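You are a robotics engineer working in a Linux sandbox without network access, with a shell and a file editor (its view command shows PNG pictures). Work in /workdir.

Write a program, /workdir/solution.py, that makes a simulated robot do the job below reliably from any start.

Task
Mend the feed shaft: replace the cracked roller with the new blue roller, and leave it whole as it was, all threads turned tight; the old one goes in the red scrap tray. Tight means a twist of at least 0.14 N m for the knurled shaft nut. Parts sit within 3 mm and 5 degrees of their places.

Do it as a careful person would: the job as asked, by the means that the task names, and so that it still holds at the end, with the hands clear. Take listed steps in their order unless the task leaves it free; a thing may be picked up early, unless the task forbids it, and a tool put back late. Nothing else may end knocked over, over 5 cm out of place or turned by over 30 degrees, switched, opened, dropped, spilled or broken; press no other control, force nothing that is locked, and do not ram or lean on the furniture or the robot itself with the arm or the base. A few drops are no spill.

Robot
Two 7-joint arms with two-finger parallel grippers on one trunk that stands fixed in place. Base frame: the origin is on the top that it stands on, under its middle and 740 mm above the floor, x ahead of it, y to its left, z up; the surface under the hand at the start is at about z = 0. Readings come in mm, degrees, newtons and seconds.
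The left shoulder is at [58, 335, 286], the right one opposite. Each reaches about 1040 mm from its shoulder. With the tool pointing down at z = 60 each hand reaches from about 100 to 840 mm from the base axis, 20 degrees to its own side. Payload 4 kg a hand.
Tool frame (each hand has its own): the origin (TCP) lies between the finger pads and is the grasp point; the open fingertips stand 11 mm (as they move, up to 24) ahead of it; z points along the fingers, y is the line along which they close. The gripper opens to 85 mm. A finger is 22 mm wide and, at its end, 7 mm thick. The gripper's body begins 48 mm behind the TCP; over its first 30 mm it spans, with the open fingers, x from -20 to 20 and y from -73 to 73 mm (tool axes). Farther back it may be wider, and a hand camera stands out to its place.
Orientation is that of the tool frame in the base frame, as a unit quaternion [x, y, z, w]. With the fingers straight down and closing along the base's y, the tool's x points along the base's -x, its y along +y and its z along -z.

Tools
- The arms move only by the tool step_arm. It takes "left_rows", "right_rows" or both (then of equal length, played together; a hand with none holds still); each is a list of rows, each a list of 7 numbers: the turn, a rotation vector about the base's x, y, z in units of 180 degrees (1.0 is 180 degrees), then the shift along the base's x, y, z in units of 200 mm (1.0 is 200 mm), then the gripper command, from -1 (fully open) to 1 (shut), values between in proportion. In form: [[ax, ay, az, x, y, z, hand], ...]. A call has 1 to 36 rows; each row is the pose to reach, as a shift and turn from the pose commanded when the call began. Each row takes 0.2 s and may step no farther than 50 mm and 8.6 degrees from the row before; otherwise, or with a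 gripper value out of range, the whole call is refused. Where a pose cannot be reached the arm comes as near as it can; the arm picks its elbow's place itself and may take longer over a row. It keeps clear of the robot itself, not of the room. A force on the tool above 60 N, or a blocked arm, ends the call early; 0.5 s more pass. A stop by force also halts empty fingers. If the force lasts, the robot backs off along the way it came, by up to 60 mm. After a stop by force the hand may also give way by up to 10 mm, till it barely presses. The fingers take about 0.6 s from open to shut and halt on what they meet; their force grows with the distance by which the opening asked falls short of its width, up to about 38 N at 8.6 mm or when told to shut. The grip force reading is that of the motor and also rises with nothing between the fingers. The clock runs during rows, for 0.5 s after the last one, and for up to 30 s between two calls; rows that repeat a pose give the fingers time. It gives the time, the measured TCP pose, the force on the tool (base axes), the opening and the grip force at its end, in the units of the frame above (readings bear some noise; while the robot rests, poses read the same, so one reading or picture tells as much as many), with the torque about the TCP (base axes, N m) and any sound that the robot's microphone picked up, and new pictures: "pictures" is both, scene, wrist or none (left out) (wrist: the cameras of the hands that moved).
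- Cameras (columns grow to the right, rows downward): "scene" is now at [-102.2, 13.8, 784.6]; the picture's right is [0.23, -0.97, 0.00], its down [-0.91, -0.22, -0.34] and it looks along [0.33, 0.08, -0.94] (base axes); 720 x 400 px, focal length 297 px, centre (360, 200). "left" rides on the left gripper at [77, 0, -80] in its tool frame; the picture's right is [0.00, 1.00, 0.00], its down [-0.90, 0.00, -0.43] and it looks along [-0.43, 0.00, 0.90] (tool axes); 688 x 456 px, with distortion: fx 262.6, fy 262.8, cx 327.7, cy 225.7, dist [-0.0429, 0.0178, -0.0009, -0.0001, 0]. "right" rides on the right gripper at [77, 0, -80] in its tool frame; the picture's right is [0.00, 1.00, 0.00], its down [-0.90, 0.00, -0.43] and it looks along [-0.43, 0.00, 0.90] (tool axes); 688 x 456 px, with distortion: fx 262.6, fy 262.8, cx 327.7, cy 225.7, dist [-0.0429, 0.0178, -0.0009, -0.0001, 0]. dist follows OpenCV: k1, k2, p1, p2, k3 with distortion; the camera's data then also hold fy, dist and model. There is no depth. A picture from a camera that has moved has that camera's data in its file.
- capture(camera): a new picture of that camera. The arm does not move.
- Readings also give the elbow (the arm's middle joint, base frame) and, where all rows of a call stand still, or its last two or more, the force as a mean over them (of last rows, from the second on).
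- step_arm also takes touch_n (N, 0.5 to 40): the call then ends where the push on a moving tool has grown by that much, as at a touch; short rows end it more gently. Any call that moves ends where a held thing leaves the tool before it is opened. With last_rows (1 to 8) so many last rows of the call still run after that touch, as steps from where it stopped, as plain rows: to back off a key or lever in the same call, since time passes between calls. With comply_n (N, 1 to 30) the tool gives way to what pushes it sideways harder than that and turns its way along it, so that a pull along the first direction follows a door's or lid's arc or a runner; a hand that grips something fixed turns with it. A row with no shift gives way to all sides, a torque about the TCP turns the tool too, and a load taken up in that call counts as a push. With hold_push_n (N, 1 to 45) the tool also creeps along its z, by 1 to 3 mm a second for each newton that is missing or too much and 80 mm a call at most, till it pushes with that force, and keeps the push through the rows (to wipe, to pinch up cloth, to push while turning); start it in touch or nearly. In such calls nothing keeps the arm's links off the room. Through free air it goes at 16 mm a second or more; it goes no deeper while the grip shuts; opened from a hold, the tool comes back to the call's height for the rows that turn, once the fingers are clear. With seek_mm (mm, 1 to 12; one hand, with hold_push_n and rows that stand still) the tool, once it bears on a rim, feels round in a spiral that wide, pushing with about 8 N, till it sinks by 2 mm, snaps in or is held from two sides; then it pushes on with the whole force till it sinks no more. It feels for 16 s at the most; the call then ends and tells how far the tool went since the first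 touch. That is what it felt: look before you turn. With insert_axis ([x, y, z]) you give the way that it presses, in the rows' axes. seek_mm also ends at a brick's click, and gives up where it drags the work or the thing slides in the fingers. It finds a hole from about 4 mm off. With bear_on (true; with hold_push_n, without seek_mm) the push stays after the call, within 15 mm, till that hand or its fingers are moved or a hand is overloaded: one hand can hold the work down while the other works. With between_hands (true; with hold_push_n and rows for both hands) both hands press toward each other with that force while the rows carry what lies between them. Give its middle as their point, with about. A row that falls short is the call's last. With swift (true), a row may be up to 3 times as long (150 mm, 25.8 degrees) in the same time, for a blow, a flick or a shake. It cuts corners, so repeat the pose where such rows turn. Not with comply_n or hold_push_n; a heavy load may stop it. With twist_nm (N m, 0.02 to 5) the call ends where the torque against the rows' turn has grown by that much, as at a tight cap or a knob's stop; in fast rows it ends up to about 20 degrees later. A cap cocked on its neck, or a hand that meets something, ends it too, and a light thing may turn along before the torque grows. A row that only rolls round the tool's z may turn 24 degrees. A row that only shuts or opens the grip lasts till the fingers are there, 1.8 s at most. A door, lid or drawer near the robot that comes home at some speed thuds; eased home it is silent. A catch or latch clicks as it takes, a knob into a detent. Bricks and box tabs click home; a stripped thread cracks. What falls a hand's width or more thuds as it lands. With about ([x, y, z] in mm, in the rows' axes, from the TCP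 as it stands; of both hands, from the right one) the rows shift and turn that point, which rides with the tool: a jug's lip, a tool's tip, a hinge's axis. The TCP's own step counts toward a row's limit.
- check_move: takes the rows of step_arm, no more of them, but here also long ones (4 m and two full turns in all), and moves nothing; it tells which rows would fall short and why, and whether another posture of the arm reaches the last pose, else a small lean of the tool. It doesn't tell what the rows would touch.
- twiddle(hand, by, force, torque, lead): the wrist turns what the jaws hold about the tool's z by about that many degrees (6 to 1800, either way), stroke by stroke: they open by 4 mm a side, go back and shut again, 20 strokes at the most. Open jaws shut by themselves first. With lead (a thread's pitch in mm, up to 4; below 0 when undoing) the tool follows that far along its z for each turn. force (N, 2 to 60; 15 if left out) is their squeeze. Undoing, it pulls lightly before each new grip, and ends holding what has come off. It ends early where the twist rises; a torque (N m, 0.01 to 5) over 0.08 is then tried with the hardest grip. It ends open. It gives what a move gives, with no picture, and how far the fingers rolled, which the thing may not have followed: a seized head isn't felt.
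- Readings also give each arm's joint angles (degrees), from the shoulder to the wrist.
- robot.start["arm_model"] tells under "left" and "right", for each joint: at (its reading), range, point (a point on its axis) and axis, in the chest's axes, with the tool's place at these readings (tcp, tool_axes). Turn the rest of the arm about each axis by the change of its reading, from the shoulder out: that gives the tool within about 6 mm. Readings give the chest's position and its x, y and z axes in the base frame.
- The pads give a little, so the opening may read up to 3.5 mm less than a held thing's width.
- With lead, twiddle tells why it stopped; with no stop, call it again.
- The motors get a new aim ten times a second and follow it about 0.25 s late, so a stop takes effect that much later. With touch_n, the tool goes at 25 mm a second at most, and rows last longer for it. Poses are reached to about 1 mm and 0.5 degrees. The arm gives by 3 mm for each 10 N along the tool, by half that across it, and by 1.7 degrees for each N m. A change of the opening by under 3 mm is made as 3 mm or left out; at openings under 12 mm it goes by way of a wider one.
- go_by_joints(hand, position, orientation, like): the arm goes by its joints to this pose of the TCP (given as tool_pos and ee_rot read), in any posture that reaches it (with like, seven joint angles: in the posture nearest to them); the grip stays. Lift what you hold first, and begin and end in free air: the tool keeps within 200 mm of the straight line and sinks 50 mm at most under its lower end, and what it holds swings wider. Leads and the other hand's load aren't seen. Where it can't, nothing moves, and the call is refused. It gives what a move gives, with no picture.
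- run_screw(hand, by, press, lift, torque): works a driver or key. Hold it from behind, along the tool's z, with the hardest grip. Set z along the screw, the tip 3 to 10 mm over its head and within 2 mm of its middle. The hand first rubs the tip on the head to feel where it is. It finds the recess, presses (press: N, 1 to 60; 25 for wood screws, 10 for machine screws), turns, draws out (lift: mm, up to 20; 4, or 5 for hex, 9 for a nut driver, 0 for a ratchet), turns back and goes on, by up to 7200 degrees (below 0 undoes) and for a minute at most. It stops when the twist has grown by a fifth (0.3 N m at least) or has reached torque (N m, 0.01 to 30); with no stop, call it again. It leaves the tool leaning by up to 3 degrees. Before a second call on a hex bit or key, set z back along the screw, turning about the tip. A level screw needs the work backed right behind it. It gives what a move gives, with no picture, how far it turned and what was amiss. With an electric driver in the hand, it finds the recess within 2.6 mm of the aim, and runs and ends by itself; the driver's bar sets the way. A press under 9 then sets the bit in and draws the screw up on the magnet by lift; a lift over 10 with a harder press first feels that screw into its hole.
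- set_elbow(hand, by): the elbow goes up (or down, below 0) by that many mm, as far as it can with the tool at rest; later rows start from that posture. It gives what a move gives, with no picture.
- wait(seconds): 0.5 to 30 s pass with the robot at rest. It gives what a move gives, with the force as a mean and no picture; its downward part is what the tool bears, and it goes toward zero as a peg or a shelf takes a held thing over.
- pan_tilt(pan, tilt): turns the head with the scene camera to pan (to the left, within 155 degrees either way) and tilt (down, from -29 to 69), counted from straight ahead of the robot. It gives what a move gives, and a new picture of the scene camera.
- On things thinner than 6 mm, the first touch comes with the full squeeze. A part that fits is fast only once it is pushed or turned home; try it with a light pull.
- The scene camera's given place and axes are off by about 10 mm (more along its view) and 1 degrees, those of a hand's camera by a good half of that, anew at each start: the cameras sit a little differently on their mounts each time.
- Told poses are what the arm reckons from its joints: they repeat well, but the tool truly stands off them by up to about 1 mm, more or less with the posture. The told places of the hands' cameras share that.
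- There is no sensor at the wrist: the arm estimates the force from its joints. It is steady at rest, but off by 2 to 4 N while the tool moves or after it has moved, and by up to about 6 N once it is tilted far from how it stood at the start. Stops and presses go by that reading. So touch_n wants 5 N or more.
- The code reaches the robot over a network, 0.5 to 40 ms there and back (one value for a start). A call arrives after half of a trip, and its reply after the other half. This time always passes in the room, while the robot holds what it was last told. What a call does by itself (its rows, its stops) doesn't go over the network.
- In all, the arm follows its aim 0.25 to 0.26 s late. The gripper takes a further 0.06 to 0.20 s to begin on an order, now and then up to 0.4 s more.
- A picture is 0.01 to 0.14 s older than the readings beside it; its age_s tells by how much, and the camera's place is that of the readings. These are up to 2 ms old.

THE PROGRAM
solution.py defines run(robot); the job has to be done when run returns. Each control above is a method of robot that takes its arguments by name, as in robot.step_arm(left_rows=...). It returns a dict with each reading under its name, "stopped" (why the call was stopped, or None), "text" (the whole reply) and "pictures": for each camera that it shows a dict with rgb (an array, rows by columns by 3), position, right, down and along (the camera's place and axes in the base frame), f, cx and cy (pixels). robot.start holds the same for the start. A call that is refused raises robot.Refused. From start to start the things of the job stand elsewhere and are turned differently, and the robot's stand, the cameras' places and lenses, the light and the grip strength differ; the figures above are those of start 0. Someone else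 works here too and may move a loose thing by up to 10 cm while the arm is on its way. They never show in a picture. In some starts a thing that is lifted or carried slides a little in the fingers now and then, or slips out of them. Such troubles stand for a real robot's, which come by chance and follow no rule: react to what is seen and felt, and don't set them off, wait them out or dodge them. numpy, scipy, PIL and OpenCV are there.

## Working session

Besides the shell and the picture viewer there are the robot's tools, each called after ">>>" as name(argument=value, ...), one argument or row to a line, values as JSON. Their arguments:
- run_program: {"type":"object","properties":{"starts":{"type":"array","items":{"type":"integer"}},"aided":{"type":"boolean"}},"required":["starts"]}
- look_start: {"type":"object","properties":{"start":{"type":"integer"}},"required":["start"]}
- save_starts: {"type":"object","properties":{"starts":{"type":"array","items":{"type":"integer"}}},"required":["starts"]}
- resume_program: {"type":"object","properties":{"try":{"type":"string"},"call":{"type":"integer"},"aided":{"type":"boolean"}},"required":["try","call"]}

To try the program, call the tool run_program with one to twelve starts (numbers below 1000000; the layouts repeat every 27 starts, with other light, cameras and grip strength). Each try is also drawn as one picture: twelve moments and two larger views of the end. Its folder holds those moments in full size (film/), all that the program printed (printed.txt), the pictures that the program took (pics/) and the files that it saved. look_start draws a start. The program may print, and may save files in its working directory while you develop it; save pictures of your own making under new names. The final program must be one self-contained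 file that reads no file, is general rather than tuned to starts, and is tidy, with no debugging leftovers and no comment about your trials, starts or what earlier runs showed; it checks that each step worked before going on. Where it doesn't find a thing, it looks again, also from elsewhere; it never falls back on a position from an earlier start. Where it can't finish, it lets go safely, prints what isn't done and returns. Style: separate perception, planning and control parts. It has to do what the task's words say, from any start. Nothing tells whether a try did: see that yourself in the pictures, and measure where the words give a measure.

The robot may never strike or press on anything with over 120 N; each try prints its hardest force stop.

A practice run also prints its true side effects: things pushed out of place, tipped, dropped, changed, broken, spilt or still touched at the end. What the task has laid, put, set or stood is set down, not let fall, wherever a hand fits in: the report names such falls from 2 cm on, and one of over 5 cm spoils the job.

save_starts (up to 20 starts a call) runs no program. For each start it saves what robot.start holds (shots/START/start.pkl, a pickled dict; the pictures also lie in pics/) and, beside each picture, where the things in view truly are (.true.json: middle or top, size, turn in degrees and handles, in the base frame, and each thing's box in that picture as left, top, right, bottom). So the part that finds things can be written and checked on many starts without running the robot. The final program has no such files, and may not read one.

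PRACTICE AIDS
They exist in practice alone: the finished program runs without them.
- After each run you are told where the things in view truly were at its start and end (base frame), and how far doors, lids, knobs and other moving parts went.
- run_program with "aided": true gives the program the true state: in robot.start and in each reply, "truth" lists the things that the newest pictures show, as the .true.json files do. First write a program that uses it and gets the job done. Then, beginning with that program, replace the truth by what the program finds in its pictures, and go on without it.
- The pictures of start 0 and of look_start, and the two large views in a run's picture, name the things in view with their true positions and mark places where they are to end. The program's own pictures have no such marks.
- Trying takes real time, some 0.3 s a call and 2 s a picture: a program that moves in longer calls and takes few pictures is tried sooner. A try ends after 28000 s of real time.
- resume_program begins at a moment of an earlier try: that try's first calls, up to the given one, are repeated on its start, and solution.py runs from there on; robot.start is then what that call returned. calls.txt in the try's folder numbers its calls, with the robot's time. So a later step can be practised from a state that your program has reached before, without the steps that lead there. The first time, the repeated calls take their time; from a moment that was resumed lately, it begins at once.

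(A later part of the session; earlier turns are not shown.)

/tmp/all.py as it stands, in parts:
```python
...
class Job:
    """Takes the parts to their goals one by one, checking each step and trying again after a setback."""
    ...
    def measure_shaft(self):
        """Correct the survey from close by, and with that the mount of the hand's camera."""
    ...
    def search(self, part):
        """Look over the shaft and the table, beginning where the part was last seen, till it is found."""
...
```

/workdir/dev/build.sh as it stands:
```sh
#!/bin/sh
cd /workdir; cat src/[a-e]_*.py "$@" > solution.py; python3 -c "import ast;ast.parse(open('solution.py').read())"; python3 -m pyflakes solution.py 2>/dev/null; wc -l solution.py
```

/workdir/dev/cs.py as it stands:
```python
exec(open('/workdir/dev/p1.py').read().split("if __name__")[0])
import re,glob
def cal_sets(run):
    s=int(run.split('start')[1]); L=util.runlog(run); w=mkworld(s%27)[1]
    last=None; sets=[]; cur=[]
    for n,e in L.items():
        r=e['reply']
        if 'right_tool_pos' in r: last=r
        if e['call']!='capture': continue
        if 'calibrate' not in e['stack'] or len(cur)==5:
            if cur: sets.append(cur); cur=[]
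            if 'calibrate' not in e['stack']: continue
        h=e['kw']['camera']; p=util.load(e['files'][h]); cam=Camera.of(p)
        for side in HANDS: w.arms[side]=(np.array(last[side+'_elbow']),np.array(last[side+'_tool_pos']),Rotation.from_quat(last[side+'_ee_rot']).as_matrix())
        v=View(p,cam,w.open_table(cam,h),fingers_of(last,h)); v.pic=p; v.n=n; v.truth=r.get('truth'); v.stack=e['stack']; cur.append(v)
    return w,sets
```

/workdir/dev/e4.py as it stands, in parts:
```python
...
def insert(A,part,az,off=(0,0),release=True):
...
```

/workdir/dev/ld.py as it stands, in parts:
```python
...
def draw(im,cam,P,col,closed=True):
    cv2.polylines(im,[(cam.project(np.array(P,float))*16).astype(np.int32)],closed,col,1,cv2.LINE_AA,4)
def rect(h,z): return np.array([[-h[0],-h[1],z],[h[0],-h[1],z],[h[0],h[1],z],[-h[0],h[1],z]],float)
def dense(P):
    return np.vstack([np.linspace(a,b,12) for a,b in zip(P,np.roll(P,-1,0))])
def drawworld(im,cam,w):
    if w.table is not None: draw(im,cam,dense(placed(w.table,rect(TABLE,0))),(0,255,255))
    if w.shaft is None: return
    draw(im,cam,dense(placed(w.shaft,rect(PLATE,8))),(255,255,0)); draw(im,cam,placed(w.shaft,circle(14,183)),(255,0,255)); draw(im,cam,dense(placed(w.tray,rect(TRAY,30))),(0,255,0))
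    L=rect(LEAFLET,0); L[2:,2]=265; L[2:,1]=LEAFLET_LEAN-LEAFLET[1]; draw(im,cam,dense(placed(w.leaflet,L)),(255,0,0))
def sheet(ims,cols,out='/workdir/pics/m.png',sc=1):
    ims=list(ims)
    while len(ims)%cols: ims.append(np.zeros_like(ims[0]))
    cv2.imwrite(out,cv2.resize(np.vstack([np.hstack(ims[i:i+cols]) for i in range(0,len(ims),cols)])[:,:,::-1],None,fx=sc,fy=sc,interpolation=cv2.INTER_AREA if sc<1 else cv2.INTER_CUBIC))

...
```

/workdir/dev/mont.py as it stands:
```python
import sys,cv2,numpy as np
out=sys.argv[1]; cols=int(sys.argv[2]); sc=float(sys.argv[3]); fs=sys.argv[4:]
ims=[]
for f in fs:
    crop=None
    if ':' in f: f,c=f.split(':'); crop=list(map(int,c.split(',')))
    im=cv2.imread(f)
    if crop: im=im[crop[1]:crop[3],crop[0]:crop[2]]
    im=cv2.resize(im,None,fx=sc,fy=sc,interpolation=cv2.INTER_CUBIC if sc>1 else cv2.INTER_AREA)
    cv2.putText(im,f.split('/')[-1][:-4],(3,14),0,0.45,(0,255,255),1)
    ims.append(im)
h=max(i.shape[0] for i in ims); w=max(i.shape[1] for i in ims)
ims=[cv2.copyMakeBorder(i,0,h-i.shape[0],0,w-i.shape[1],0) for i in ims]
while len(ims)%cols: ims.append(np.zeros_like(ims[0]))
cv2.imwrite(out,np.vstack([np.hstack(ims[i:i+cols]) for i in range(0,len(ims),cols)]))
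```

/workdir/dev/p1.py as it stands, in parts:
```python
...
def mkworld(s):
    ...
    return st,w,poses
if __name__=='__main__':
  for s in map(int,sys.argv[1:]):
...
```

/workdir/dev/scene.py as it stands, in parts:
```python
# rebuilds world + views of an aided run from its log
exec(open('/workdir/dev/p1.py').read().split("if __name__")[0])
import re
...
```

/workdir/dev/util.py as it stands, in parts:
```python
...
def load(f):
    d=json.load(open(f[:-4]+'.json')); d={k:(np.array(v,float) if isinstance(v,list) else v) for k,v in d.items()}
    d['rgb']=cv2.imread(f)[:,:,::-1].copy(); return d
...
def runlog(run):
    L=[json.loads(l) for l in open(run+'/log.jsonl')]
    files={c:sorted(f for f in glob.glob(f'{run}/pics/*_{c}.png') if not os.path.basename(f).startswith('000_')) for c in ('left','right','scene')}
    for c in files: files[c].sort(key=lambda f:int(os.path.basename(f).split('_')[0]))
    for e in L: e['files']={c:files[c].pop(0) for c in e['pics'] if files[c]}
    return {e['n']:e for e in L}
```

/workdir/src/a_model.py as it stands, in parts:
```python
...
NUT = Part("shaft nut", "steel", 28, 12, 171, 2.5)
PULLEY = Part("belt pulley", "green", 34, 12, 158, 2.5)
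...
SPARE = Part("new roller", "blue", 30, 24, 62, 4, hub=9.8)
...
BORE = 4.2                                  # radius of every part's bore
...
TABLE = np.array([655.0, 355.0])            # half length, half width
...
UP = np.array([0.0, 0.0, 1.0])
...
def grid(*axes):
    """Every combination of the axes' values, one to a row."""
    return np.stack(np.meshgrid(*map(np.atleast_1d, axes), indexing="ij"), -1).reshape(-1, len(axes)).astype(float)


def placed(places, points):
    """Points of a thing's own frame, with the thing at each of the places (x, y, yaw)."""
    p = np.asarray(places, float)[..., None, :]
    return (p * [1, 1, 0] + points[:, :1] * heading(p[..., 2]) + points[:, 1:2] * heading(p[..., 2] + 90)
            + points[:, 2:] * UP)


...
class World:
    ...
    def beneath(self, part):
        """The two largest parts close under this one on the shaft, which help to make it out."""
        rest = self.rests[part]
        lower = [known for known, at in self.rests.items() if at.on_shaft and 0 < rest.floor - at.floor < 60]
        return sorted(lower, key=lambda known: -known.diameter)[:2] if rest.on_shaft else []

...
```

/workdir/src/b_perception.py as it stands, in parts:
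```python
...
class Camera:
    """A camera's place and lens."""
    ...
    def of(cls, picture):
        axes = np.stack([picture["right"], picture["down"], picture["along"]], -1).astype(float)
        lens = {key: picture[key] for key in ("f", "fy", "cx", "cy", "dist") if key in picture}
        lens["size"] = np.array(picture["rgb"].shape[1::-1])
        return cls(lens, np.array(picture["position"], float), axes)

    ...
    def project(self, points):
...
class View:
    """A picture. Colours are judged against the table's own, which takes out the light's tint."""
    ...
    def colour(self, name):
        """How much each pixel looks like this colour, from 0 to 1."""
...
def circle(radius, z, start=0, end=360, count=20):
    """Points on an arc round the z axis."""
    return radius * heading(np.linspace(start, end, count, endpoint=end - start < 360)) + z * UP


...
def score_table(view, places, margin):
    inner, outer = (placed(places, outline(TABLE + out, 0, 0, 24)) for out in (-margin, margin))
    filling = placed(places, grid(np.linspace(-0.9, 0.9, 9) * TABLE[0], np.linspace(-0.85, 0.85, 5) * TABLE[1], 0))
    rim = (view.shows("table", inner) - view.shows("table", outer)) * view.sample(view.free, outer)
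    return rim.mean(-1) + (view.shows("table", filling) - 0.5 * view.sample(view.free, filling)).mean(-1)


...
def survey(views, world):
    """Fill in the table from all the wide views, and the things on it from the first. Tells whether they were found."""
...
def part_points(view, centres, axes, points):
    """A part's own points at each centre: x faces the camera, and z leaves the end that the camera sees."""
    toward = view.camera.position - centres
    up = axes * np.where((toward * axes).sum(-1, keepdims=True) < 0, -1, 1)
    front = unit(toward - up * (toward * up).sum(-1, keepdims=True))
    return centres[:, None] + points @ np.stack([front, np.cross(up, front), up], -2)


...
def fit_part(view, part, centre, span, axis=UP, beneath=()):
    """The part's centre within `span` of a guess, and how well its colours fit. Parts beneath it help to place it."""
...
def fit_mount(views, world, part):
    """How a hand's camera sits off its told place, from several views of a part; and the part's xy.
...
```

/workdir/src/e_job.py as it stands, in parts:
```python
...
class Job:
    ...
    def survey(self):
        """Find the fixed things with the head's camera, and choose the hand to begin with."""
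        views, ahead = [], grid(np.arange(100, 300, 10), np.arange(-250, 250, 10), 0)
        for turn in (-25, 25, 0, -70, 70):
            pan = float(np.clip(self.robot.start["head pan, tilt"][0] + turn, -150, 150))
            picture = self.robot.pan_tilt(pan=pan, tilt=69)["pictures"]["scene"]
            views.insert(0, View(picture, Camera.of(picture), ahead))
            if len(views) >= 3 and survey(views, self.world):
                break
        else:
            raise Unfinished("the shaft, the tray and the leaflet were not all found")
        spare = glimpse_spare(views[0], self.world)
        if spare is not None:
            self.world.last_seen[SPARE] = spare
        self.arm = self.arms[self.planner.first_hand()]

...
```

```bash
cd /workdir && cat dev/show.py dev/mc.py; cat > dev/x3.py <<'EOF'

def _short(self):
    self.survey()
    for k in range(3):
        try:
            if all(a.mount is None for a in self.arms.values()): self.measure_shaft()
            if SPARE not in self.world.rests: self.search(SPARE)
            break
        except Setback as e: print('setback',e)
Job.run=_short
Job.give_up=lambda s,r:print('GAVE UP',r)
_w=lambda s:f'shaft {s.world.shaft} spare {getattr(s.world.rests.get(SPARE),"xy",None)} {s.arm.hand}'
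EOF
dev/build.sh dev/tail.py dev/x3.py; python3 dev/show.py runs/014_start138 300 327 | cut -c1-230
```

```text
exec(open('/workdir/dev/ld.py').read())
L=util.runlog(sys.argv[1]); a,b=int(sys.argv[2]),int(sys.argv[3])
for n in range(a,b+1):
    if n not in L: continue
    e=L[n]; r=e['reply']; st='/'.join(s for s in e['stack'][-6:] if s not in('wrapped','_play','run','deliver','_rel'))
    if e['call']=='step_arm':
        h='left' if 'left_rows' in e['kw'] else 'right'; rows=np.array(e['kw'][h+'_rows']); R=Rotation.from_quat(r[h+'_ee_rot']).as_matrix()
        opt={k:v for k,v in e['kw'].items() if 'rows' not in k}
        t=[l for l in r['text'].split('\n') if not l.startswith(('left','right','t:','chest','head','truth'))]
        print(n,'%.1f'%r['t'],st,h[0],len(rows),(rows[-1,:6]*([180]*3+[200]*3)).round(1),opt or '','->',pose_of(np.array(r[h+'_tool_pos']),R).round(1),'F',r[h+'_wrist_force'],'Mz',r[h+'_moment'][2],'w',r[h+'_grip_width'],' / '.join(t)[:130])
    else: print(n,e['call'],st,[os.path.basename(f) for f in e['files'].values()])
import sys,subprocess; sys.path.insert(0,'dev')
from util import *
run,cols,sc,crop=sys.argv[1:5]; L=runlog(run); fs=[]
for n in sys.argv[5:]:
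    for f in L[int(n)]['files'].values(): fs.append(f+('' if crop=='-' else ':'+crop))
subprocess.run(['python3','dev/mont.py','pics/m.png',cols,sc]+fs)
1880 solution.py
300 capture fetch/take_from_table/grasp/look []
301 423.9 ascend/move r 12 [  0.    0.    0.    0.3   0.2 218.4]  -> [244.2 136.3 229.2 -10.2  -0.1] F [0.6, -0.5, -2.3] Mz -0.27 w 16.6 
302 check_move put/begin/travel/can_follow []
303 426.0 put/begin/travel/move r 6 [   0.     0.     0.  -100.8    6.4    0. ]  -> [143.2 143.2 229.1 -10.3  -0.1] F [3.7, -1.6, -0.9] Mz -0.19 w 26.6 heard: thud, thud
304 427.1 begin/travel/move r 1 [0. 0. 0. 0. 0. 0.]  -> [143.2 143.2 229.1 -10.3  -0.1] F [3.7, -1.6, -0.9] Mz -0.19 w 0.0 
305 wait search []
306 check_move search/look_on_shaft/travel/can_follow []
307 430.8 search/look_on_shaft/travel/move r 3 [ 0.   0.1 10.3 -0.8  0.1 -0.1]  -> [142.2 143.4 229.1   0.1  -0.1] F [1.8, -0.3, -0.1] Mz -0.28 w 84.7 
308 capture search/look_on_shaft/look []
309 check_move search/travel/can_follow []
310 432.4 search/travel/move r 4 [  0.    0.   20.   27.4 -29.9  30. ]  -> [170.6 113.  259.5  20.3  -0.1] F [-0.7, 0.2, -1.7] Mz 0.01 w 84.7 
311 capture search/look []
312 check_move search/travel/can_follow []
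313 435.7 search/travel/move r 13 [ 0.   0.  80.  -7.7 69.6  0. ]  -> [162.4 183.5 259.  100.1   0.1] F [0.4, -2.5, 0.4] Mz 0.02 w 84.7 
314 capture search/look []
315 check_move search/confirm/travel/can_follow []
316 437.4 search/confirm/travel/move r 4 [  0.    0.  -12.5 -63.9 -87.2 -20. ]  -> [ 98.6  95.1 239.2  87.7   0.2] F [0.6, -0.8, -0.7] Mz 0.05 w 84.7 
317 439.1 search/confirm/travel/move r 6 [   0.     0.   -12.5  -63.9   52.8 -157. ]  -> [ 34.  148.5  81.6  75.    0.3] F [1.4, -1.2, -0.6] Mz -0.01 w 84.7 
318 capture search/confirm/look []
319 check_move fetch/begin/travel/can_follow []
320 442.5 begin/travel/move r 13 [  0.    0.   85.   44.6   0.6 147. ]  -> [ 78.7 149.1 229.  160.3   0.1] F [1.1, -1.0, -0.1] Mz -0.06 w 31.4 
321 check_move fetch/begin/can_follow []
322 444.3 fetch/take_from_table/move r 6 [   0.     0.     0.     0.     0.  -170.4]  -> [ 78.7 149.4  58.8 160.2  -0. ] F [1.2, -1.4, -0.6] Mz -0.08 w 31.4 
323 capture fetch/take_from_table/aim/look []
324 446.1 fetch/take_from_table/move r 11 [  0.    0.    0.    0.4  -0.1 -48. ] {'touch_n': 12} -> [ 78.4 149.8  43.9 160.    0.4] F [0.3, -1.9, 0.5] Mz -0.19 w 31.4 stopped in row 6 (right hand): the force on the tool changed by 
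325 wait fetch/take_from_table/look_again []
326 capture fetch/take_from_table/look_again/look []
327 450.8 ascend/move r 10 [ -0.4   0.5   0.    0.9  -0.6 185.1]  -> [ 79.9 148.2 229.  160.1  -0.3] F [1.2, -1.8, -3.2] Mz -0.22 w 31.4 
```

>>> run_program(
  starts=[153,155,154,180,181,182,183,184,185,186,187,188],
  aided=true,
)

```text
start 153: the program ran to its end; ended at 28 s after 25 calls; force stops 0; side effects: none; picture: runs/015_start153/film.png
truly, at the start (base frame, mm): drive gear middle [173.0, -267.0, 41.0], turned -46.0 degrees; blue roller middle [211.0, -526.0, 12.0], turned 150.0 degrees; blue roller middle [173.0, -267.0, 132.0], turned -46.0 degrees; belt pulley middle [173.0, -267.0, 164.0], turned -46.0 degrees; knurled shaft nut middle [173.0, -267.0, 177.0], turned -46.0 degrees; cracked roller middle [173.0, -267.0, 74.0], turned -46.0 degrees; feed scrap top [286.0, -350.0, 4.0], turned -48.0 degrees; leaflet middle [359.0, -18.0, 133.0], turned -31.0 degrees; red scrap tray middle [286.0, -350.0, 15.0], turned -48.0 degrees
truly, at the end (base frame, mm): drive gear middle [173.0, -267.0, 41.0], turned -46.0 degrees; blue roller middle [211.0, -526.0, 12.0], turned 150.0 degrees; long spacer middle [173.0, -267.0, 103.0], turned -46.0 degrees; blue roller middle [173.0, -267.0, 132.0], turned -46.0 degrees; belt pulley middle [173.0, -267.0, 164.0], turned -46.0 degrees; knurled shaft nut middle [173.0, -267.0, 177.0], turned -46.0 degrees; cracked roller middle [173.0, -267.0, 74.0], turned -46.0 degrees; feed scrap top [286.0, -350.0, 4.0], turned -48.0 degrees; leaflet middle [359.0, -18.0, 133.0], turned -31.0 degrees; red scrap tray middle [286.0, -350.0, 15.0], turned -48.0 degrees
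[3 4s] survey shaft [ 172.7 -268.6  -45.3] spare None left
[25 28s] calibrate [-5.76, 0.98, -2.55, -0.35, -0.27, -0.32] [ 172.8 -266.4] views 5
[25 28s] measure_shaft shaft [ 172.8 -266.4  -48.7] spare [ 215.  -512.3] left
Done: the new roller is on the shaft, the nut is tight, and the cracked roller is in the tray.
end 25 27.8 real 50

start 155: the program ran to its end; ended at 20 s after 21 calls; force stops 0; side effects: none; picture: runs/015_start155/film.png
truly, at the start (base frame, mm): drive gear middle [155.0, -9.0, 41.0], turned -92.0 degrees; blue roller middle [146.0, 98.0, 12.0], turned -141.0 degrees; long spacer middle [155.0, -9.0, 103.0], turned -92.0 degrees; blue roller middle [155.0, -9.0, 132.0], turned -92.0 degrees; belt pulley middle [155.0, -9.0, 164.0], turned -92.0 degrees; knurled shaft nut middle [155.0, -9.0, 177.0], turned -92.0 degrees; cracked roller middle [155.0, -9.0, 74.0], turned -92.0 degrees; feed scrap top [187.0, -141.0, 4.0], turned -118.0 degrees; leaflet middle [451.0, 61.0, 133.0], turned -86.0 degrees
truly, at the end (base frame, mm): drive gear middle [155.0, -9.0, 41.0], turned -92.0 degrees; blue roller middle [146.0, 98.0, 12.0], turned -141.0 degrees; long spacer middle [155.0, -9.0, 103.0], turned -92.0 degrees; blue roller middle [155.0, -9.0, 132.0], turned -92.0 degrees; belt pulley middle [155.0, -9.0, 164.0], turned -92.0 degrees; knurled shaft nut middle [155.0, -9.0, 177.0], turned -92.0 degrees; cracked roller middle [155.0, -9.0, 74.0], turned -92.0 degrees; feed scrap top [187.0, -141.0, 4.0], turned -118.0 degrees; red scrap tray middle [187.0, -141.0, 15.0], turned -118.0 degrees; leaflet middle [451.0, 61.0, 133.0], turned -86.0 degrees
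[3 4s] survey shaft [164.5 -20.1  87.3] spare None left
[21 20s] calibrate [3.98, 0.11, -6.83, -0.61, -0.9, 0.83] [161.1  -9.8] views 5
[21 20s] measure_shaft shaft [161.1  -9.8  87.7] spare [152.9  91. ] left
Done: the new roller is on the shaft, the nut is tight, and the cracked roller is in the tray.
end 21 19.6 real 38

start 154: the program ran to its end; ended at 22 s after 23 calls; force stops 0; side effects: none; picture: runs/015_start154/film.png
truly, at the start (base frame, mm): drive gear middle [116.0, -133.0, 41.0], turned -48.0 degrees; blue roller middle [151.0, -244.0, 12.0], turned -21.0 degrees; blue roller middle [116.0, -133.0, 132.0], turned -48.0 degrees; belt pulley middle [116.0, -133.0, 164.0], turned -48.0 degrees; knurled shaft nut middle [116.0, -133.0, 177.0], turned -48.0 degrees; cracked roller middle [116.0, -133.0, 74.0], turned -48.0 degrees; feed scrap top [247.0, -374.0, 4.0], turned -63.0 degrees; leaflet middle [353.0, -50.0, 133.0], turned -55.0 degrees
truly, at the end (base frame, mm): drive gear middle [116.0, -133.0, 41.0], turned -48.0 degrees; blue roller middle [151.0, -244.0, 12.0], turned -21.0 degrees; long spacer middle [116.0, -133.0, 103.0], turned -48.0 degrees; blue roller middle [116.0, -133.0, 132.0], turned -48.0 degrees; belt pulley middle [116.0, -133.0, 164.0], turned -48.0 degrees; knurled shaft nut middle [116.0, -133.0, 177.0], turned -48.0 degrees; cracked roller middle [116.0, -133.0, 74.0], turned -48.0 degrees; feed scrap top [247.0, -374.0, 4.0], turned -63.0 degrees; leaflet middle [353.0, -50.0, 133.0], turned -55.0 degrees; red scrap tray middle [247.0, -374.0, 15.0], turned -63.0 degrees
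[3 4s] survey shaft [ 103.7 -118.2  -46.7] spare None left
[23 22s] calibrate [0.94, 3.92, -3.43, -0.22, 0.04, 0.03] [ 115.7 -133.1] views 5
[23 22s] measure_shaft shaft [ 115.7 -133.1  -47.3] spare [ 151.8 -243.6] left
Done: the new roller is on the shaft, the nut is tight, and the cracked roller is in the tray.
end 23 22.3 real 41

start 180: the program ran to its end; ended at 24 s after 24 calls; force stops 0; side effects: none; picture: runs/015_start180/film.png
truly, at the start (base frame, mm): drive gear middle [173.0, -267.0, 41.0], turned -46.0 degrees; blue roller middle [211.0, -526.0, 12.0], turned 150.0 degrees; long spacer middle [173.0, -267.0, 103.0], turned -46.0 degrees; blue roller middle [173.0, -267.0, 132.0], turned -46.0 degrees; belt pulley middle [173.0, -267.0, 164.0], turned -46.0 degrees; knurled shaft nut middle [173.0, -267.0, 177.0], turned -46.0 degrees; cracked roller middle [173.0, -267.0, 74.0], turned -46.0 degrees; feed scrap top [286.0, -350.0, 4.0], turned -48.0 degrees; leaflet middle [359.0, -18.0, 133.0], turned -31.0 degrees
truly, at the end (base frame, mm): drive gear middle [173.0, -267.0, 41.0], turned -46.0 degrees; short spacer middle [173.0, -267.0, 54.0], turned -46.0 degrees; blue roller middle [211.0, -526.0, 12.0], turned 150.0 degrees; long spacer middle [173.0, -267.0, 103.0], turned -46.0 degrees; blue roller middle [173.0, -267.0, 132.0], turned -46.0 degrees; belt pulley middle [173.0, -267.0, 164.0], turned -46.0 degrees; knurled shaft nut middle [173.0, -267.0, 177.0], turned -46.0 degrees; cracked roller middle [173.0, -267.0, 74.0], turned -46.0 degrees; feed scrap top [286.0, -350.0, 4.0], turned -48.0 degrees; red scrap tray middle [286.0, -350.0, 15.0], turned -48.0 degrees; leaflet middle [359.0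, -18.0, 133.0], turned -31.0 degrees
[3 4s] survey shaft [ 170.9 -251.9  -47.3] spare None left
[24 24s] calibrate [0.64, -0.24, 0.43, -0.42, 0.57, -0.0] [ 173.3 -266.5] views 5
[24 24s] measure_shaft shaft [ 173.3 -266.5  -45. ] spare [ 210.9 -525.2] left
Done: the new roller is on the shaft, the nut is tight, and the cracked roller is in the tray.
end 24 23.7 real 43

start 181: the program ran to its end; ended at 26 s after 23 calls; force stops 0; side effects: none; picture: runs/015_start181/film.png
truly, at the start (base frame, mm): drive gear middle [116.0, -133.0, 41.0], turned -48.0 degrees; blue roller middle [151.0, -244.0, 12.0], turned -21.0 degrees; long spacer middle [116.0, -133.0, 103.0], turned -48.0 degrees; blue roller middle [116.0, -133.0, 132.0], turned -48.0 degrees; belt pulley middle [116.0, -133.0, 164.0], turned -48.0 degrees; knurled shaft nut middle [116.0, -133.0, 177.0], turned -48.0 degrees; cracked roller middle [116.0, -133.0, 74.0], turned -48.0 degrees; feed scrap top [247.0, -374.0, 4.0], turned -63.0 degrees; leaflet middle [353.0, -50.0, 133.0], turned -55.0 degrees; red scrap tray middle [247.0, -374.0, 15.0], turned -63.0 degrees
truly, at the end (base frame, mm): drive gear middle [116.0, -133.0, 41.0], turned -48.0 degrees; blue roller middle [151.0, -244.0, 12.0], turned -21.0 degrees; long spacer middle [116.0, -133.0, 103.0], turned -48.0 degrees; blue roller middle [116.0, -133.0, 132.0], turned -48.0 degrees; belt pulley middle [116.0, -133.0, 164.0], turned -48.0 degrees; knurled shaft nut middle [116.0, -133.0, 177.0], turned -48.0 degrees; cracked roller middle [116.0, -133.0, 74.0], turned -48.0 degrees; feed scrap top [247.0, -374.0, 4.0], turned -63.0 degrees; leaflet middle [353.0, -50.0, 133.0], turned -55.0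 degrees
[3 4s] survey shaft [ 123.4 -125.5  -46. ] spare None left
[23 26s] calibrate [2.04, 4.45, 3.06, -0.42, -0.08, -0.01] [ 115.5 -132.8] views 5
[23 26s] measure_shaft shaft [ 115.5 -132.8  -48. ] spare [ 150.7 -244.2] left
Done: the new roller is on the shaft, the nut is tight, and the cracked roller is in the tray.
end 23 26.4 real 44

start 182: the program ran to its end; ended at 20 s after 21 calls; force stops 0; side effects: none; picture: runs/015_start182/film.png
truly, at the start (base frame, mm): drive gear middle [155.0, -9.0, 41.0], turned -92.0 degrees; blue roller middle [146.0, 98.0, 12.0], turned -141.0 degrees; blue roller middle [155.0, -9.0, 132.0], turned -92.0 degrees; belt pulley middle [155.0, -9.0, 164.0], turned -92.0 degrees; knurled shaft nut middle [155.0, -9.0, 177.0], turned -92.0 degrees; cracked roller middle [155.0, -9.0, 74.0], turned -92.0 degrees; feed scrap top [187.0, -141.0, 4.0], turned -118.0 degrees; leaflet middle [451.0, 61.0, 133.0], turned -86.0 degrees; red scrap tray middle [187.0, -141.0, 15.0], turned -118.0 degrees
truly, at the end (base frame, mm): drive gear middle [155.0, -9.0, 41.0], turned -92.0 degrees; blue roller middle [146.0, 98.0, 12.0], turned -141.0 degrees; long spacer middle [155.0, -9.0, 103.0], turned -92.0 degrees; blue roller middle [155.0, -9.0, 132.0], turned -92.0 degrees; belt pulley middle [155.0, -9.0, 164.0], turned -92.0 degrees; knurled shaft nut middle [155.0, -9.0, 177.0], turned -92.0 degrees; cracked roller middle [155.0, -9.0, 74.0], turned -92.0 degrees; feed scrap top [187.0, -141.0, 4.0], turned -118.0 degrees; red scrap tray middle [187.0, -141.0, 15.0], turned -118.0 degrees; leaflet middle [451.0, 61.0, 133.0], turned -86.0 degrees
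[3 4s] survey shaft [151.7  11.9  88.7] spare None left
[21 20s] calibrate [3.13, 1.01, 10.31, -0.04, -0.08, -0.1] [154.5  -9.2] views 5
[21 20s] measure_shaft shaft [154.5  -9.2  88.3] spare [145.4  99. ] left
Done: the new roller is on the shaft, the nut is tight, and the cracked roller is in the tray.
end 21 19.6 real 38

start 183: the program ran to its end; ended at 31 s after 24 calls; force stops 0; side effects: none; picture: runs/015_start183/film.png
truly, at the start (base frame, mm): drive gear middle [163.0, 216.0, 41.0], turned -90.0 degrees; blue roller middle [216.0, 86.0, 12.0], turned -108.0 degrees; blue roller middle [163.0, 216.0, 132.0], turned -90.0 degrees; belt pulley middle [163.0, 216.0, 164.0], turned -90.0 degrees; knurled shaft nut middle [163.0, 216.0, 177.0], turned -90.0 degrees; cracked roller middle [163.0, 216.0, 74.0], turned -90.0 degrees; feed scrap top [201.0, -75.0, 4.0], turned -90.0 degrees; leaflet middle [413.0, 165.0, 133.0], turned -103.0 degrees; red scrap tray middle [201.0, -75.0, 15.0], turned -90.0 degrees
truly, at the end (base frame, mm): drive gear middle [163.0, 216.0, 41.0], turned -90.0 degrees; blue roller middle [216.0, 86.0, 12.0], turned -108.0 degrees; blue roller middle [163.0, 216.0, 132.0], turned -90.0 degrees; belt pulley middle [163.0, 216.0, 164.0], turned -90.0 degrees; knurled shaft nut middle [163.0, 216.0, 177.0], turned -90.0 degrees; cracked roller middle [163.0, 216.0, 74.0], turned -90.0 degrees; feed scrap top [201.0, -75.0, 4.0], turned -90.0 degrees; leaflet middle [413.0, 165.0, 133.0], turned -103.0 degrees; red scrap tray middle [201.0, -75.0, 15.0], turned -90.0 degrees
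[3 4s] survey shaft [145.1 205.  -91.3] spare None right
[24 31s] calibrate [1.35, 1.4, -1.31, -0.17, 0.27, -0.14] [163.2 215.8] views 5
[24 31s] measure_shaft shaft [163.2 215.8 -90.7] spare [216.   86.3] right
Done: the new roller is on the shaft, the nut is tight, and the cracked roller is in the tray.
end 24 30.7 real 52

start 184: the program ran to its end; ended at 29 s after 24 calls; force stops 0; side effects: none; picture: runs/015_start184/film.png
truly, at the start (base frame, mm): drive gear middle [160.0, 100.0, 41.0], turned -90.0 degrees; blue roller middle [243.0, 54.0, 12.0], turned -89.0 degrees; long spacer middle [160.0, 100.0, 103.0], turned -90.0 degrees; blue roller middle [160.0, 100.0, 132.0], turned -90.0 degrees; belt pulley middle [160.0, 100.0, 164.0], turned -90.0 degrees; knurled shaft nut middle [160.0, 100.0, 177.0], turned -90.0 degrees; cracked roller middle [160.0, 100.0, 74.0], turned -90.0 degrees; feed scrap top [201.0, -190.0, 4.0], turned -90.0 degrees; leaflet middle [384.0, 120.0, 133.0], turned -87.0 degrees; red scrap tray middle [201.0, -190.0, 15.0], turned -90.0 degrees
truly, at the end (base frame, mm): drive gear middle [160.0, 100.0, 41.0], turned -90.0 degrees; blue roller middle [243.0, 54.0, 12.0], turned -89.0 degrees; long spacer middle [160.0, 100.0, 103.0], turned -90.0 degrees; blue roller middle [160.0, 100.0, 132.0], turned -90.0 degrees; belt pulley middle [160.0, 100.0, 164.0], turned -90.0 degrees; knurled shaft nut middle [160.0, 100.0, 177.0], turned -90.0 degrees; cracked roller middle [160.0, 100.0, 74.0], turned -90.0 degrees; feed scrap top [201.0, -190.0, 4.0], turned -90.0 degrees; leaflet middle [384.0, 120.0, 133.0], turned -87.0 degrees
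[3 4s] survey shaft [170.4 114.  -92. ] spare None right
[24 29s] calibrate [0.19, 2.85, -10.65, -0.11, 0.49, 0.25] [160.3  99.4] views 5
[24 29s] measure_shaft shaft [160.3  99.4 -90.7] spare [241.9  54.6] right
Done: the new roller is on the shaft, the nut is tight, and the cracked roller is in the tray.
end 24 29.2 real 51

start 185: the program ran to its end; ended at 30 s after 24 calls; force stops 0; side effects: none; picture: runs/015_start185/film.png
truly, at the start (base frame, mm): drive gear middle [129.0, 173.0, 41.0], turned -95.0 degrees; blue roller middle [239.0, 171.0, 12.0], turned 94.0 degrees; blue roller middle [129.0, 173.0, 132.0], turned -95.0 degrees; belt pulley middle [129.0, 173.0, 164.0], turned -95.0 degrees; knurled shaft nut middle [129.0, 173.0, 177.0], turned -95.0 degrees; cracked roller middle [129.0, 173.0, 74.0], turned -95.0 degrees; feed scrap top [121.0, -11.0, 4.0], turned 74.0 degrees; leaflet middle [467.0, 62.0, 133.0], turned -100.0 degrees; red scrap tray middle [121.0, -11.0, 15.0], turned 74.0 degrees
truly, at the end (base frame, mm): drive gear middle [129.0, 173.0, 41.0], turned -95.0 degrees; blue roller middle [239.0, 171.0, 12.0], turned 94.0 degrees; long spacer middle [129.0, 173.0, 103.0], turned -95.0 degrees; blue roller middle [129.0, 173.0, 132.0], turned -95.0 degrees; belt pulley middle [129.0, 173.0, 164.0], turned -95.0 degrees; knurled shaft nut middle [129.0, 173.0, 177.0], turned -95.0 degrees; cracked roller middle [129.0, 173.0, 74.0], turned -95.0 degrees; feed scrap top [121.0, -11.0, 4.0], turned 74.0 degrees; red scrap tray middle [121.0, -11.0, 15.0], turned 74.0 degrees
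[3 4s] survey shaft [128.6 203.3  83.3] spare None right
[24 30s] calibrate [0.13, -3.5, -6.21, 0.09, 0.26, 0.09] [128.6 172.8] views 5
[24 30s] measure_shaft shaft [128.6 172.8  86.3] spare [239.  170.8] right
Done: the new roller is on the shaft, the nut is tight, and the cracked roller is in the tray.
end 24 29.7 real 52

start 186: the program ran to its end; ended at 26 s after 22 calls; force stops 0; side effects: none; picture: runs/015_start186/film.png
truly, at the start (base frame, mm): drive gear middle [121.0, 96.0, 41.0], turned -94.0 degrees; blue roller middle [222.0, 114.0, 12.0], turned -165.0 degrees; blue roller middle [121.0, 96.0, 132.0], turned -94.0 degrees; belt pulley middle [121.0, 96.0, 164.0], turned -94.0 degrees; knurled shaft nut middle [121.0, 96.0, 177.0], turned -94.0 degrees; cracked roller middle [121.0, 96.0, 74.0], turned -94.0 degrees; feed scrap top [122.0, -85.0, 4.0], turned 79.0 degrees; leaflet middle [423.0, 5.0, 133.0], turned -110.0 degrees; red scrap tray middle [122.0, -85.0, 15.0], turned 79.0 degrees
truly, at the end (base frame, mm): drive gear middle [121.0, 96.0, 41.0], turned -94.0 degrees; blue roller middle [222.0, 114.0, 12.0], turned -165.0 degrees; long spacer middle [121.0, 96.0, 103.0], turned -94.0 degrees; blue roller middle [121.0, 96.0, 132.0], turned -94.0 degrees; belt pulley middle [121.0, 96.0, 164.0], turned -94.0 degrees; knurled shaft nut middle [121.0, 96.0, 177.0], turned -94.0 degrees; cracked roller middle [121.0, 96.0, 74.0], turned -94.0 degrees; feed scrap top [122.0, -85.0, 4.0], turned 79.0 degrees; leaflet middle [423.0, 5.0, 133.0], turned -110.0 degrees; red scrap tray middle [122.0, -85.0, 15.0], turned 79.0 degrees
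[3 4s] survey shaft [121.9 101.   86. ] spare None right
[22 26s] calibrate [1.9, 2.41, -2.92, 0.04, -0.2, 0.0] [120.8  95.3] views 5
[22 26s] measure_shaft shaft [120.8  95.3  87. ] spare [221.2 113.2] right
Done: the new roller is on the shaft, the nut is tight, and the cracked roller is in the tray.
end 22 25.8 real 45

start 187: the program ran to its end; ended at 30 s after 24 calls; force stops 0; side effects: none; picture: runs/015_start187/film.png
truly, at the start (base frame, mm): drive gear middle [173.0, 168.0, 41.0], turned -91.0 degrees; blue roller middle [101.0, 245.0, 12.0], turned -20.0 degrees; blue roller middle [173.0, 168.0, 132.0], turned -91.0 degrees; belt pulley middle [173.0, 168.0, 164.0], turned -91.0 degrees; knurled shaft nut middle [173.0, 168.0, 177.0], turned -91.0 degrees; cracked roller middle [173.0, 168.0, 74.0], turned -91.0 degrees; feed scrap top [207.0, -123.0, 4.0], turned -91.0 degrees; leaflet middle [354.0, 254.0, 133.0], turned -84.0 degrees; red scrap tray middle [207.0, -123.0, 15.0], turned -91.0 degrees
truly, at the end (base frame, mm): drive gear middle [173.0, 168.0, 41.0], turned -91.0 degrees; blue roller middle [101.0, 245.0, 12.0], turned -20.0 degrees; blue roller middle [173.0, 168.0, 132.0], turned -91.0 degrees; belt pulley middle [173.0, 168.0, 164.0], turned -91.0 degrees; knurled shaft nut middle [173.0, 168.0, 177.0], turned -91.0 degrees; cracked roller middle [173.0, 168.0, 74.0], turned -91.0 degrees; feed scrap top [207.0, -123.0, 4.0], turned -91.0 degrees; leaflet middle [354.0, 254.0, 133.0], turned -84.0 degrees; red scrap tray middle [207.0, -123.0, 15.0], turned -91.0 degrees
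[3 4s] survey shaft [169.4 173.1  90. ] spare None right
[24 30s] calibrate [-0.62, 3.07, -1.76, -0.1, 0.45, 0.47] [173.5 167.7] views 5
[24 30s] measure_shaft shaft [173.5 167.7  88.7] spare [100.7 245.4] right
Done: the new roller is on the shaft, the nut is tight, and the cracked roller is in the tray.
end 24 30.4 real 50

start 188: the program ran to its end; ended at 23 s after 23 calls; force stops 0; side effects: none; picture: runs/015_start188/film.png
truly, at the start (base frame, mm): drive gear middle [145.0, 72.0, 41.0], turned -85.0 degrees; blue roller middle [116.0, -127.0, 12.0], turned -135.0 degrees; long spacer middle [145.0, 72.0, 103.0], turned -85.0 degrees; blue roller middle [145.0, 72.0, 132.0], turned -85.0 degrees; brass bush middle [145.0, 72.0, 151.0], turned -85.0 degrees; belt pulley middle [145.0, 72.0, 164.0], turned -85.0 degrees; knurled shaft nut middle [145.0, 72.0, 177.0], turned -85.0 degrees; cracked roller middle [145.0, 72.0, 74.0], turned -85.0 degrees; feed scrap top [212.0, -213.0, 4.0], turned -85.0 degrees; leaflet middle [407.0, 192.0, 133.0], turned -66.0 degrees
truly, at the end (base frame, mm): drive gear middle [145.0, 72.0, 41.0], turned -85.0 degrees; blue roller middle [116.0, -127.0, 12.0], turned -135.0 degrees; long spacer middle [145.0, 72.0, 103.0], turned -85.0 degrees; blue roller middle [145.0, 72.0, 132.0], turned -85.0 degrees; belt pulley middle [145.0, 72.0, 164.0], turned -85.0 degrees; knurled shaft nut middle [145.0, 72.0, 177.0], turned -85.0 degrees; cracked roller middle [145.0, 72.0, 74.0], turned -85.0 degrees; feed scrap top [212.0, -213.0, 4.0], turned -85.0 degrees; red scrap tray middle [212.0, -213.0, 15.0], turned -85.0 degrees; leaflet middle [407.0, 192.0, 133.0], turned -66.0 degrees
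[3 4s] survey shaft [157.   75.4 -84.7] spare None left
[23 23s] calibrate [1.79, 2.42, -1.12, -0.15, 0.24, -0.32] [144.1  72.2] views 5
[23 23s] measure_shaft shaft [144.1  72.2 -85.3] spare [ 114.4 -126.8] left
Done: the new roller is on the shaft, the nut is tight, and the cracked roller is in the tray.
end 23 23.3 real 42
```

```bash
cd /workdir && cat > dev/c7.py <<'EOF'
exec(open('/workdir/dev/cs.py').read())
ims=[]
for run in sys.argv[1:]:
    w,sets=cal_sets(run); true=w.shaft[:2].copy(); vs=sets[0]
    r=fit_mount(vs,w,NUT); print(r)
    for v in vs:
        c,f=fit_part(v,NUT,np.r_[r[1],177],3,beneath=w.beneath(NUT)); print(v.n,c,round(f,2),v.table_colour,v.camera.position)
        u,vv=v.camera.project(c).astype(int); S=4
        im=cv2.resize(v.pic['rgb'],None,fx=S,fy=S,interpolation=cv2.INTER_CUBIC); im0=im.copy()
        class C: project=lambda P:(v.camera.project(P)+0.5)*S-0.5
        for q in (NUT,PULLEY):
            for P,cl in ((circle(q.diameter/2,q.height/2,count=40),True),(circle(BORE,q.height/2),True))[:1+(q is NUT)]:
                draw(im,C,part_points(v,np.r_[c[:2],q.seat+q.height/2][None],UP,P)[0],(255,0,255),cl)
        st=cv2.resize((np.stack([v.colour('steel'),v.colour('green'),v.colour('blue')],-1)*255).astype(np.uint8),None,fx=S,fy=S)
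        box=np.s_[max(0,(vv-45))*S:(max(0,vv-45)+90)*S,(u-40)*S:(u+40)*S]
        ims.append(np.vstack([im0[box],im[box],st[box]]))
sheet(ims,5)
EOF
python3 dev/c7.py runs/015_start155
```

```text
Traceback (most recent call last):
  File "/workdir/dev/c7.py", line 4, in <module>
    w,sets=cal_sets(run); true=w.shaft[:2].copy(); vs=sets[0]
                                                      ~~~~^^^
IndexError: list index out of range
```

View /workdir/pics/m.png

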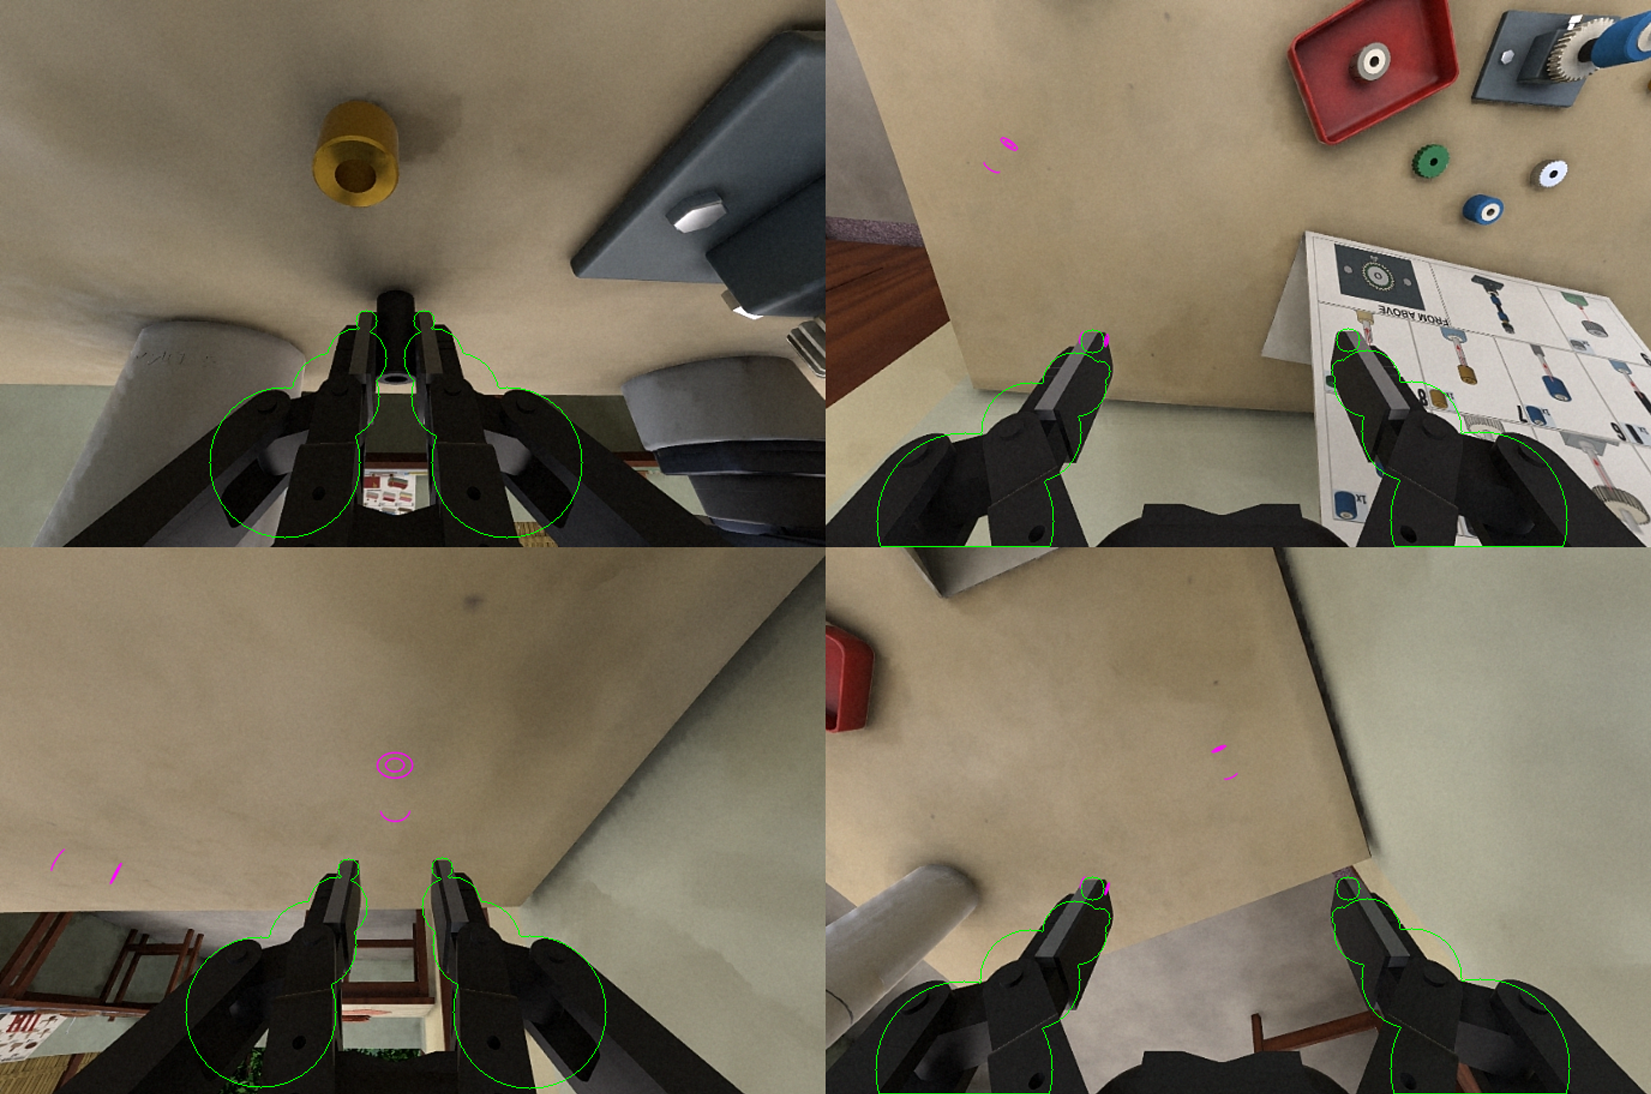

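```bash
cd /workdir && sed -i 's/^    return w,sets$/    return w,sets+([cur] if cur else [])/' dev/cs.py && rm pics/m.png && python3 dev/c7.py runs/015_start155
```

```text
(array([ 3.95,  0.01, -7.01, -0.64, -0.9 ,  0.84]), array([161.06,  -9.87]))
9 [161.42 -11.87 177.  ] 0.55 [137.71 122.02  95.12] [ 36.6  -12.23 415.01]
12 [160.01 -10.1  177.  ] -0.16 [133.09 117.31  90.11] [ 97.55  99.05 371.24]
15 [161.9   -9.96 177.  ] 0.39 [143.09 125.87  96.93] [ 54.12 -88.46 286.66]
18 [161.18  -9.84 177.  ] 0.3 [149.78 132.87 104.31] [187.38 -51.13 415.04]
21 [160.18 -10.06 177.  ] 0.51 [143.04 126.67  99.82] [ 130.91 -135.4   415.03]
```

View /workdir/pics/m.png

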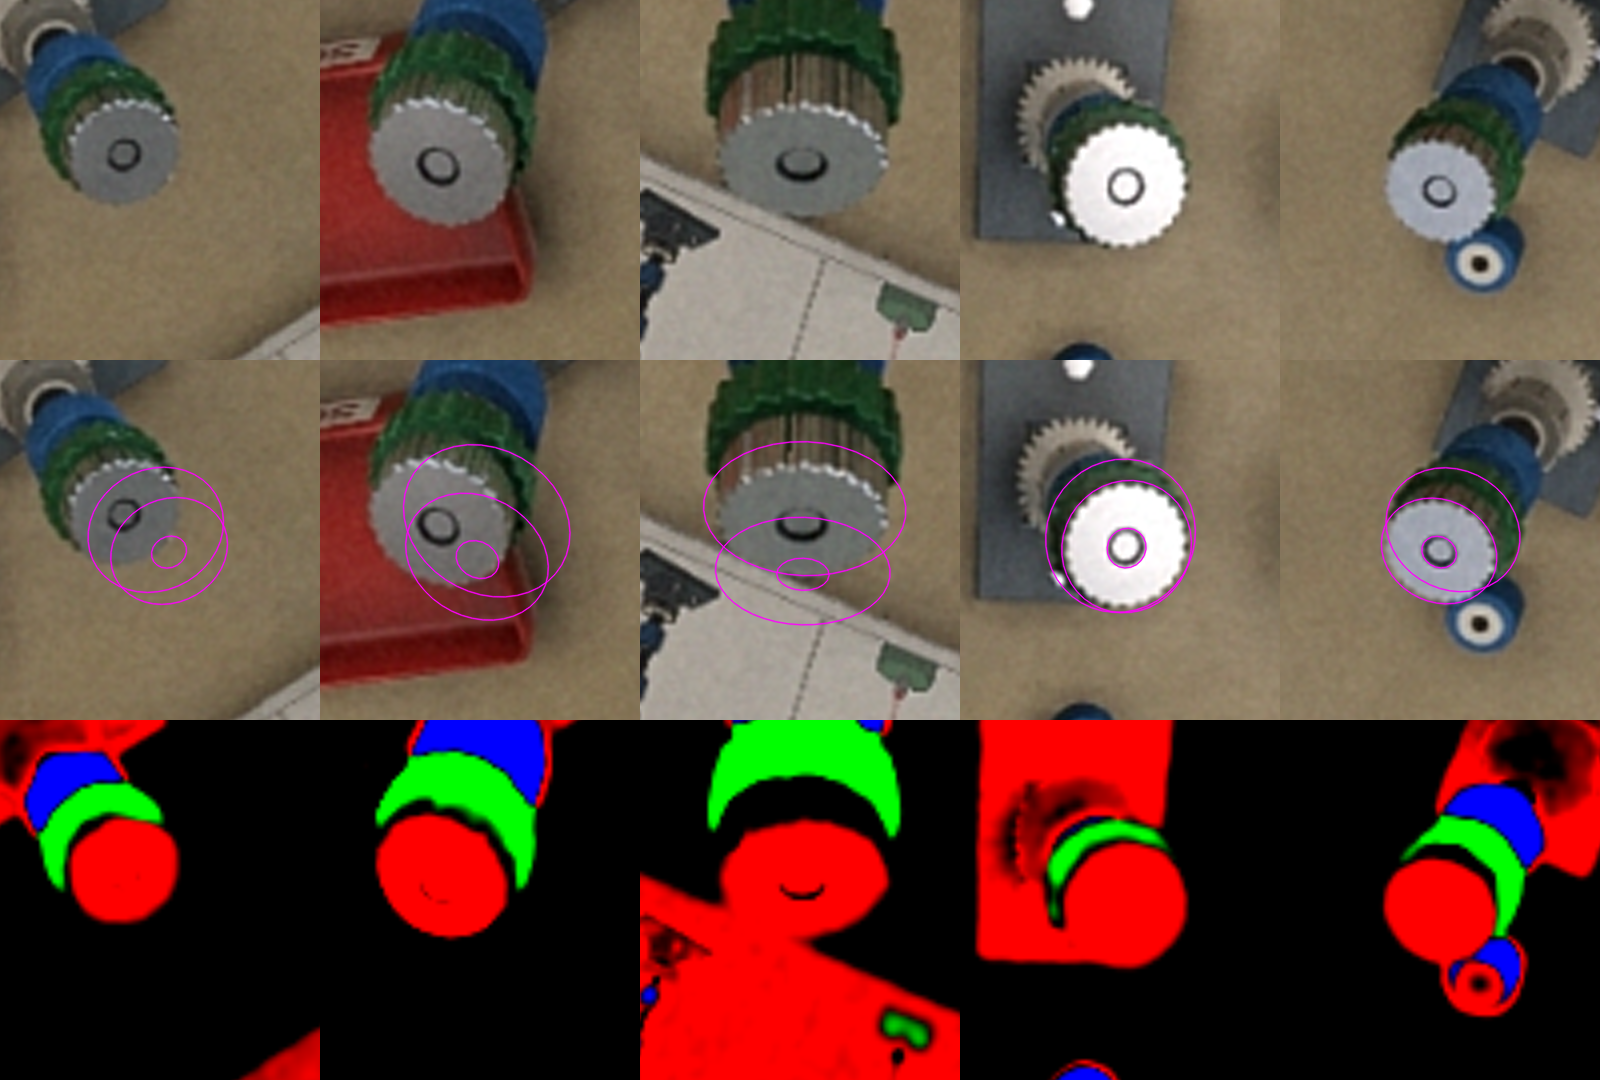

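```bash
cd /workdir && cat > dev/s1.py <<'EOF'
exec(open('/workdir/dev/p1.py').read().split("if __name__")[0])
ims=[]
for run in sys.argv[1:]:
    s=int(run.split('start')[1]); L=util.runlog(run); w=mkworld(s%27)[1]; true=w.table.copy()
    ahead=grid(np.arange(100, 300, 10), np.arange(-250, 250, 10), 0); vs=[]
    for e in L.values():
        if e['call']=='pan_tilt': p=util.load(e['files']['scene']); v=View(p,Camera.of(p),ahead); v.pic=p; vs.insert(0,v)
    ok=survey(vs,w); print(s,ok,w.table,true,[round(float(sum(score_table(v,t[None],12) for v in vs)[0]),3) for t in (w.table,true)])
    for v in vs:
        im=v.pic['rgb'].copy(); drawworld(im,v.camera,w); draw(im,v.camera,dense(placed(true,rect(TABLE,0))),(255,128,0)); ims.append(im)
    for v in vs: ims.append(np.repeat((v.colour('table')*255).astype(np.uint8)[...,None],3,-1))
sheet(ims,3,sc=0.8)
EOF
python3 dev/s1.py runs/015_start153 runs/015_start154
```

```text
153 True [ 320. -150.  -38.] [ 285. -190.  -46.] [1.058, 1.288]
154 True [196.67 -33.33 -47.33] [208. -50. -48.] [1.353, 0.693]
```

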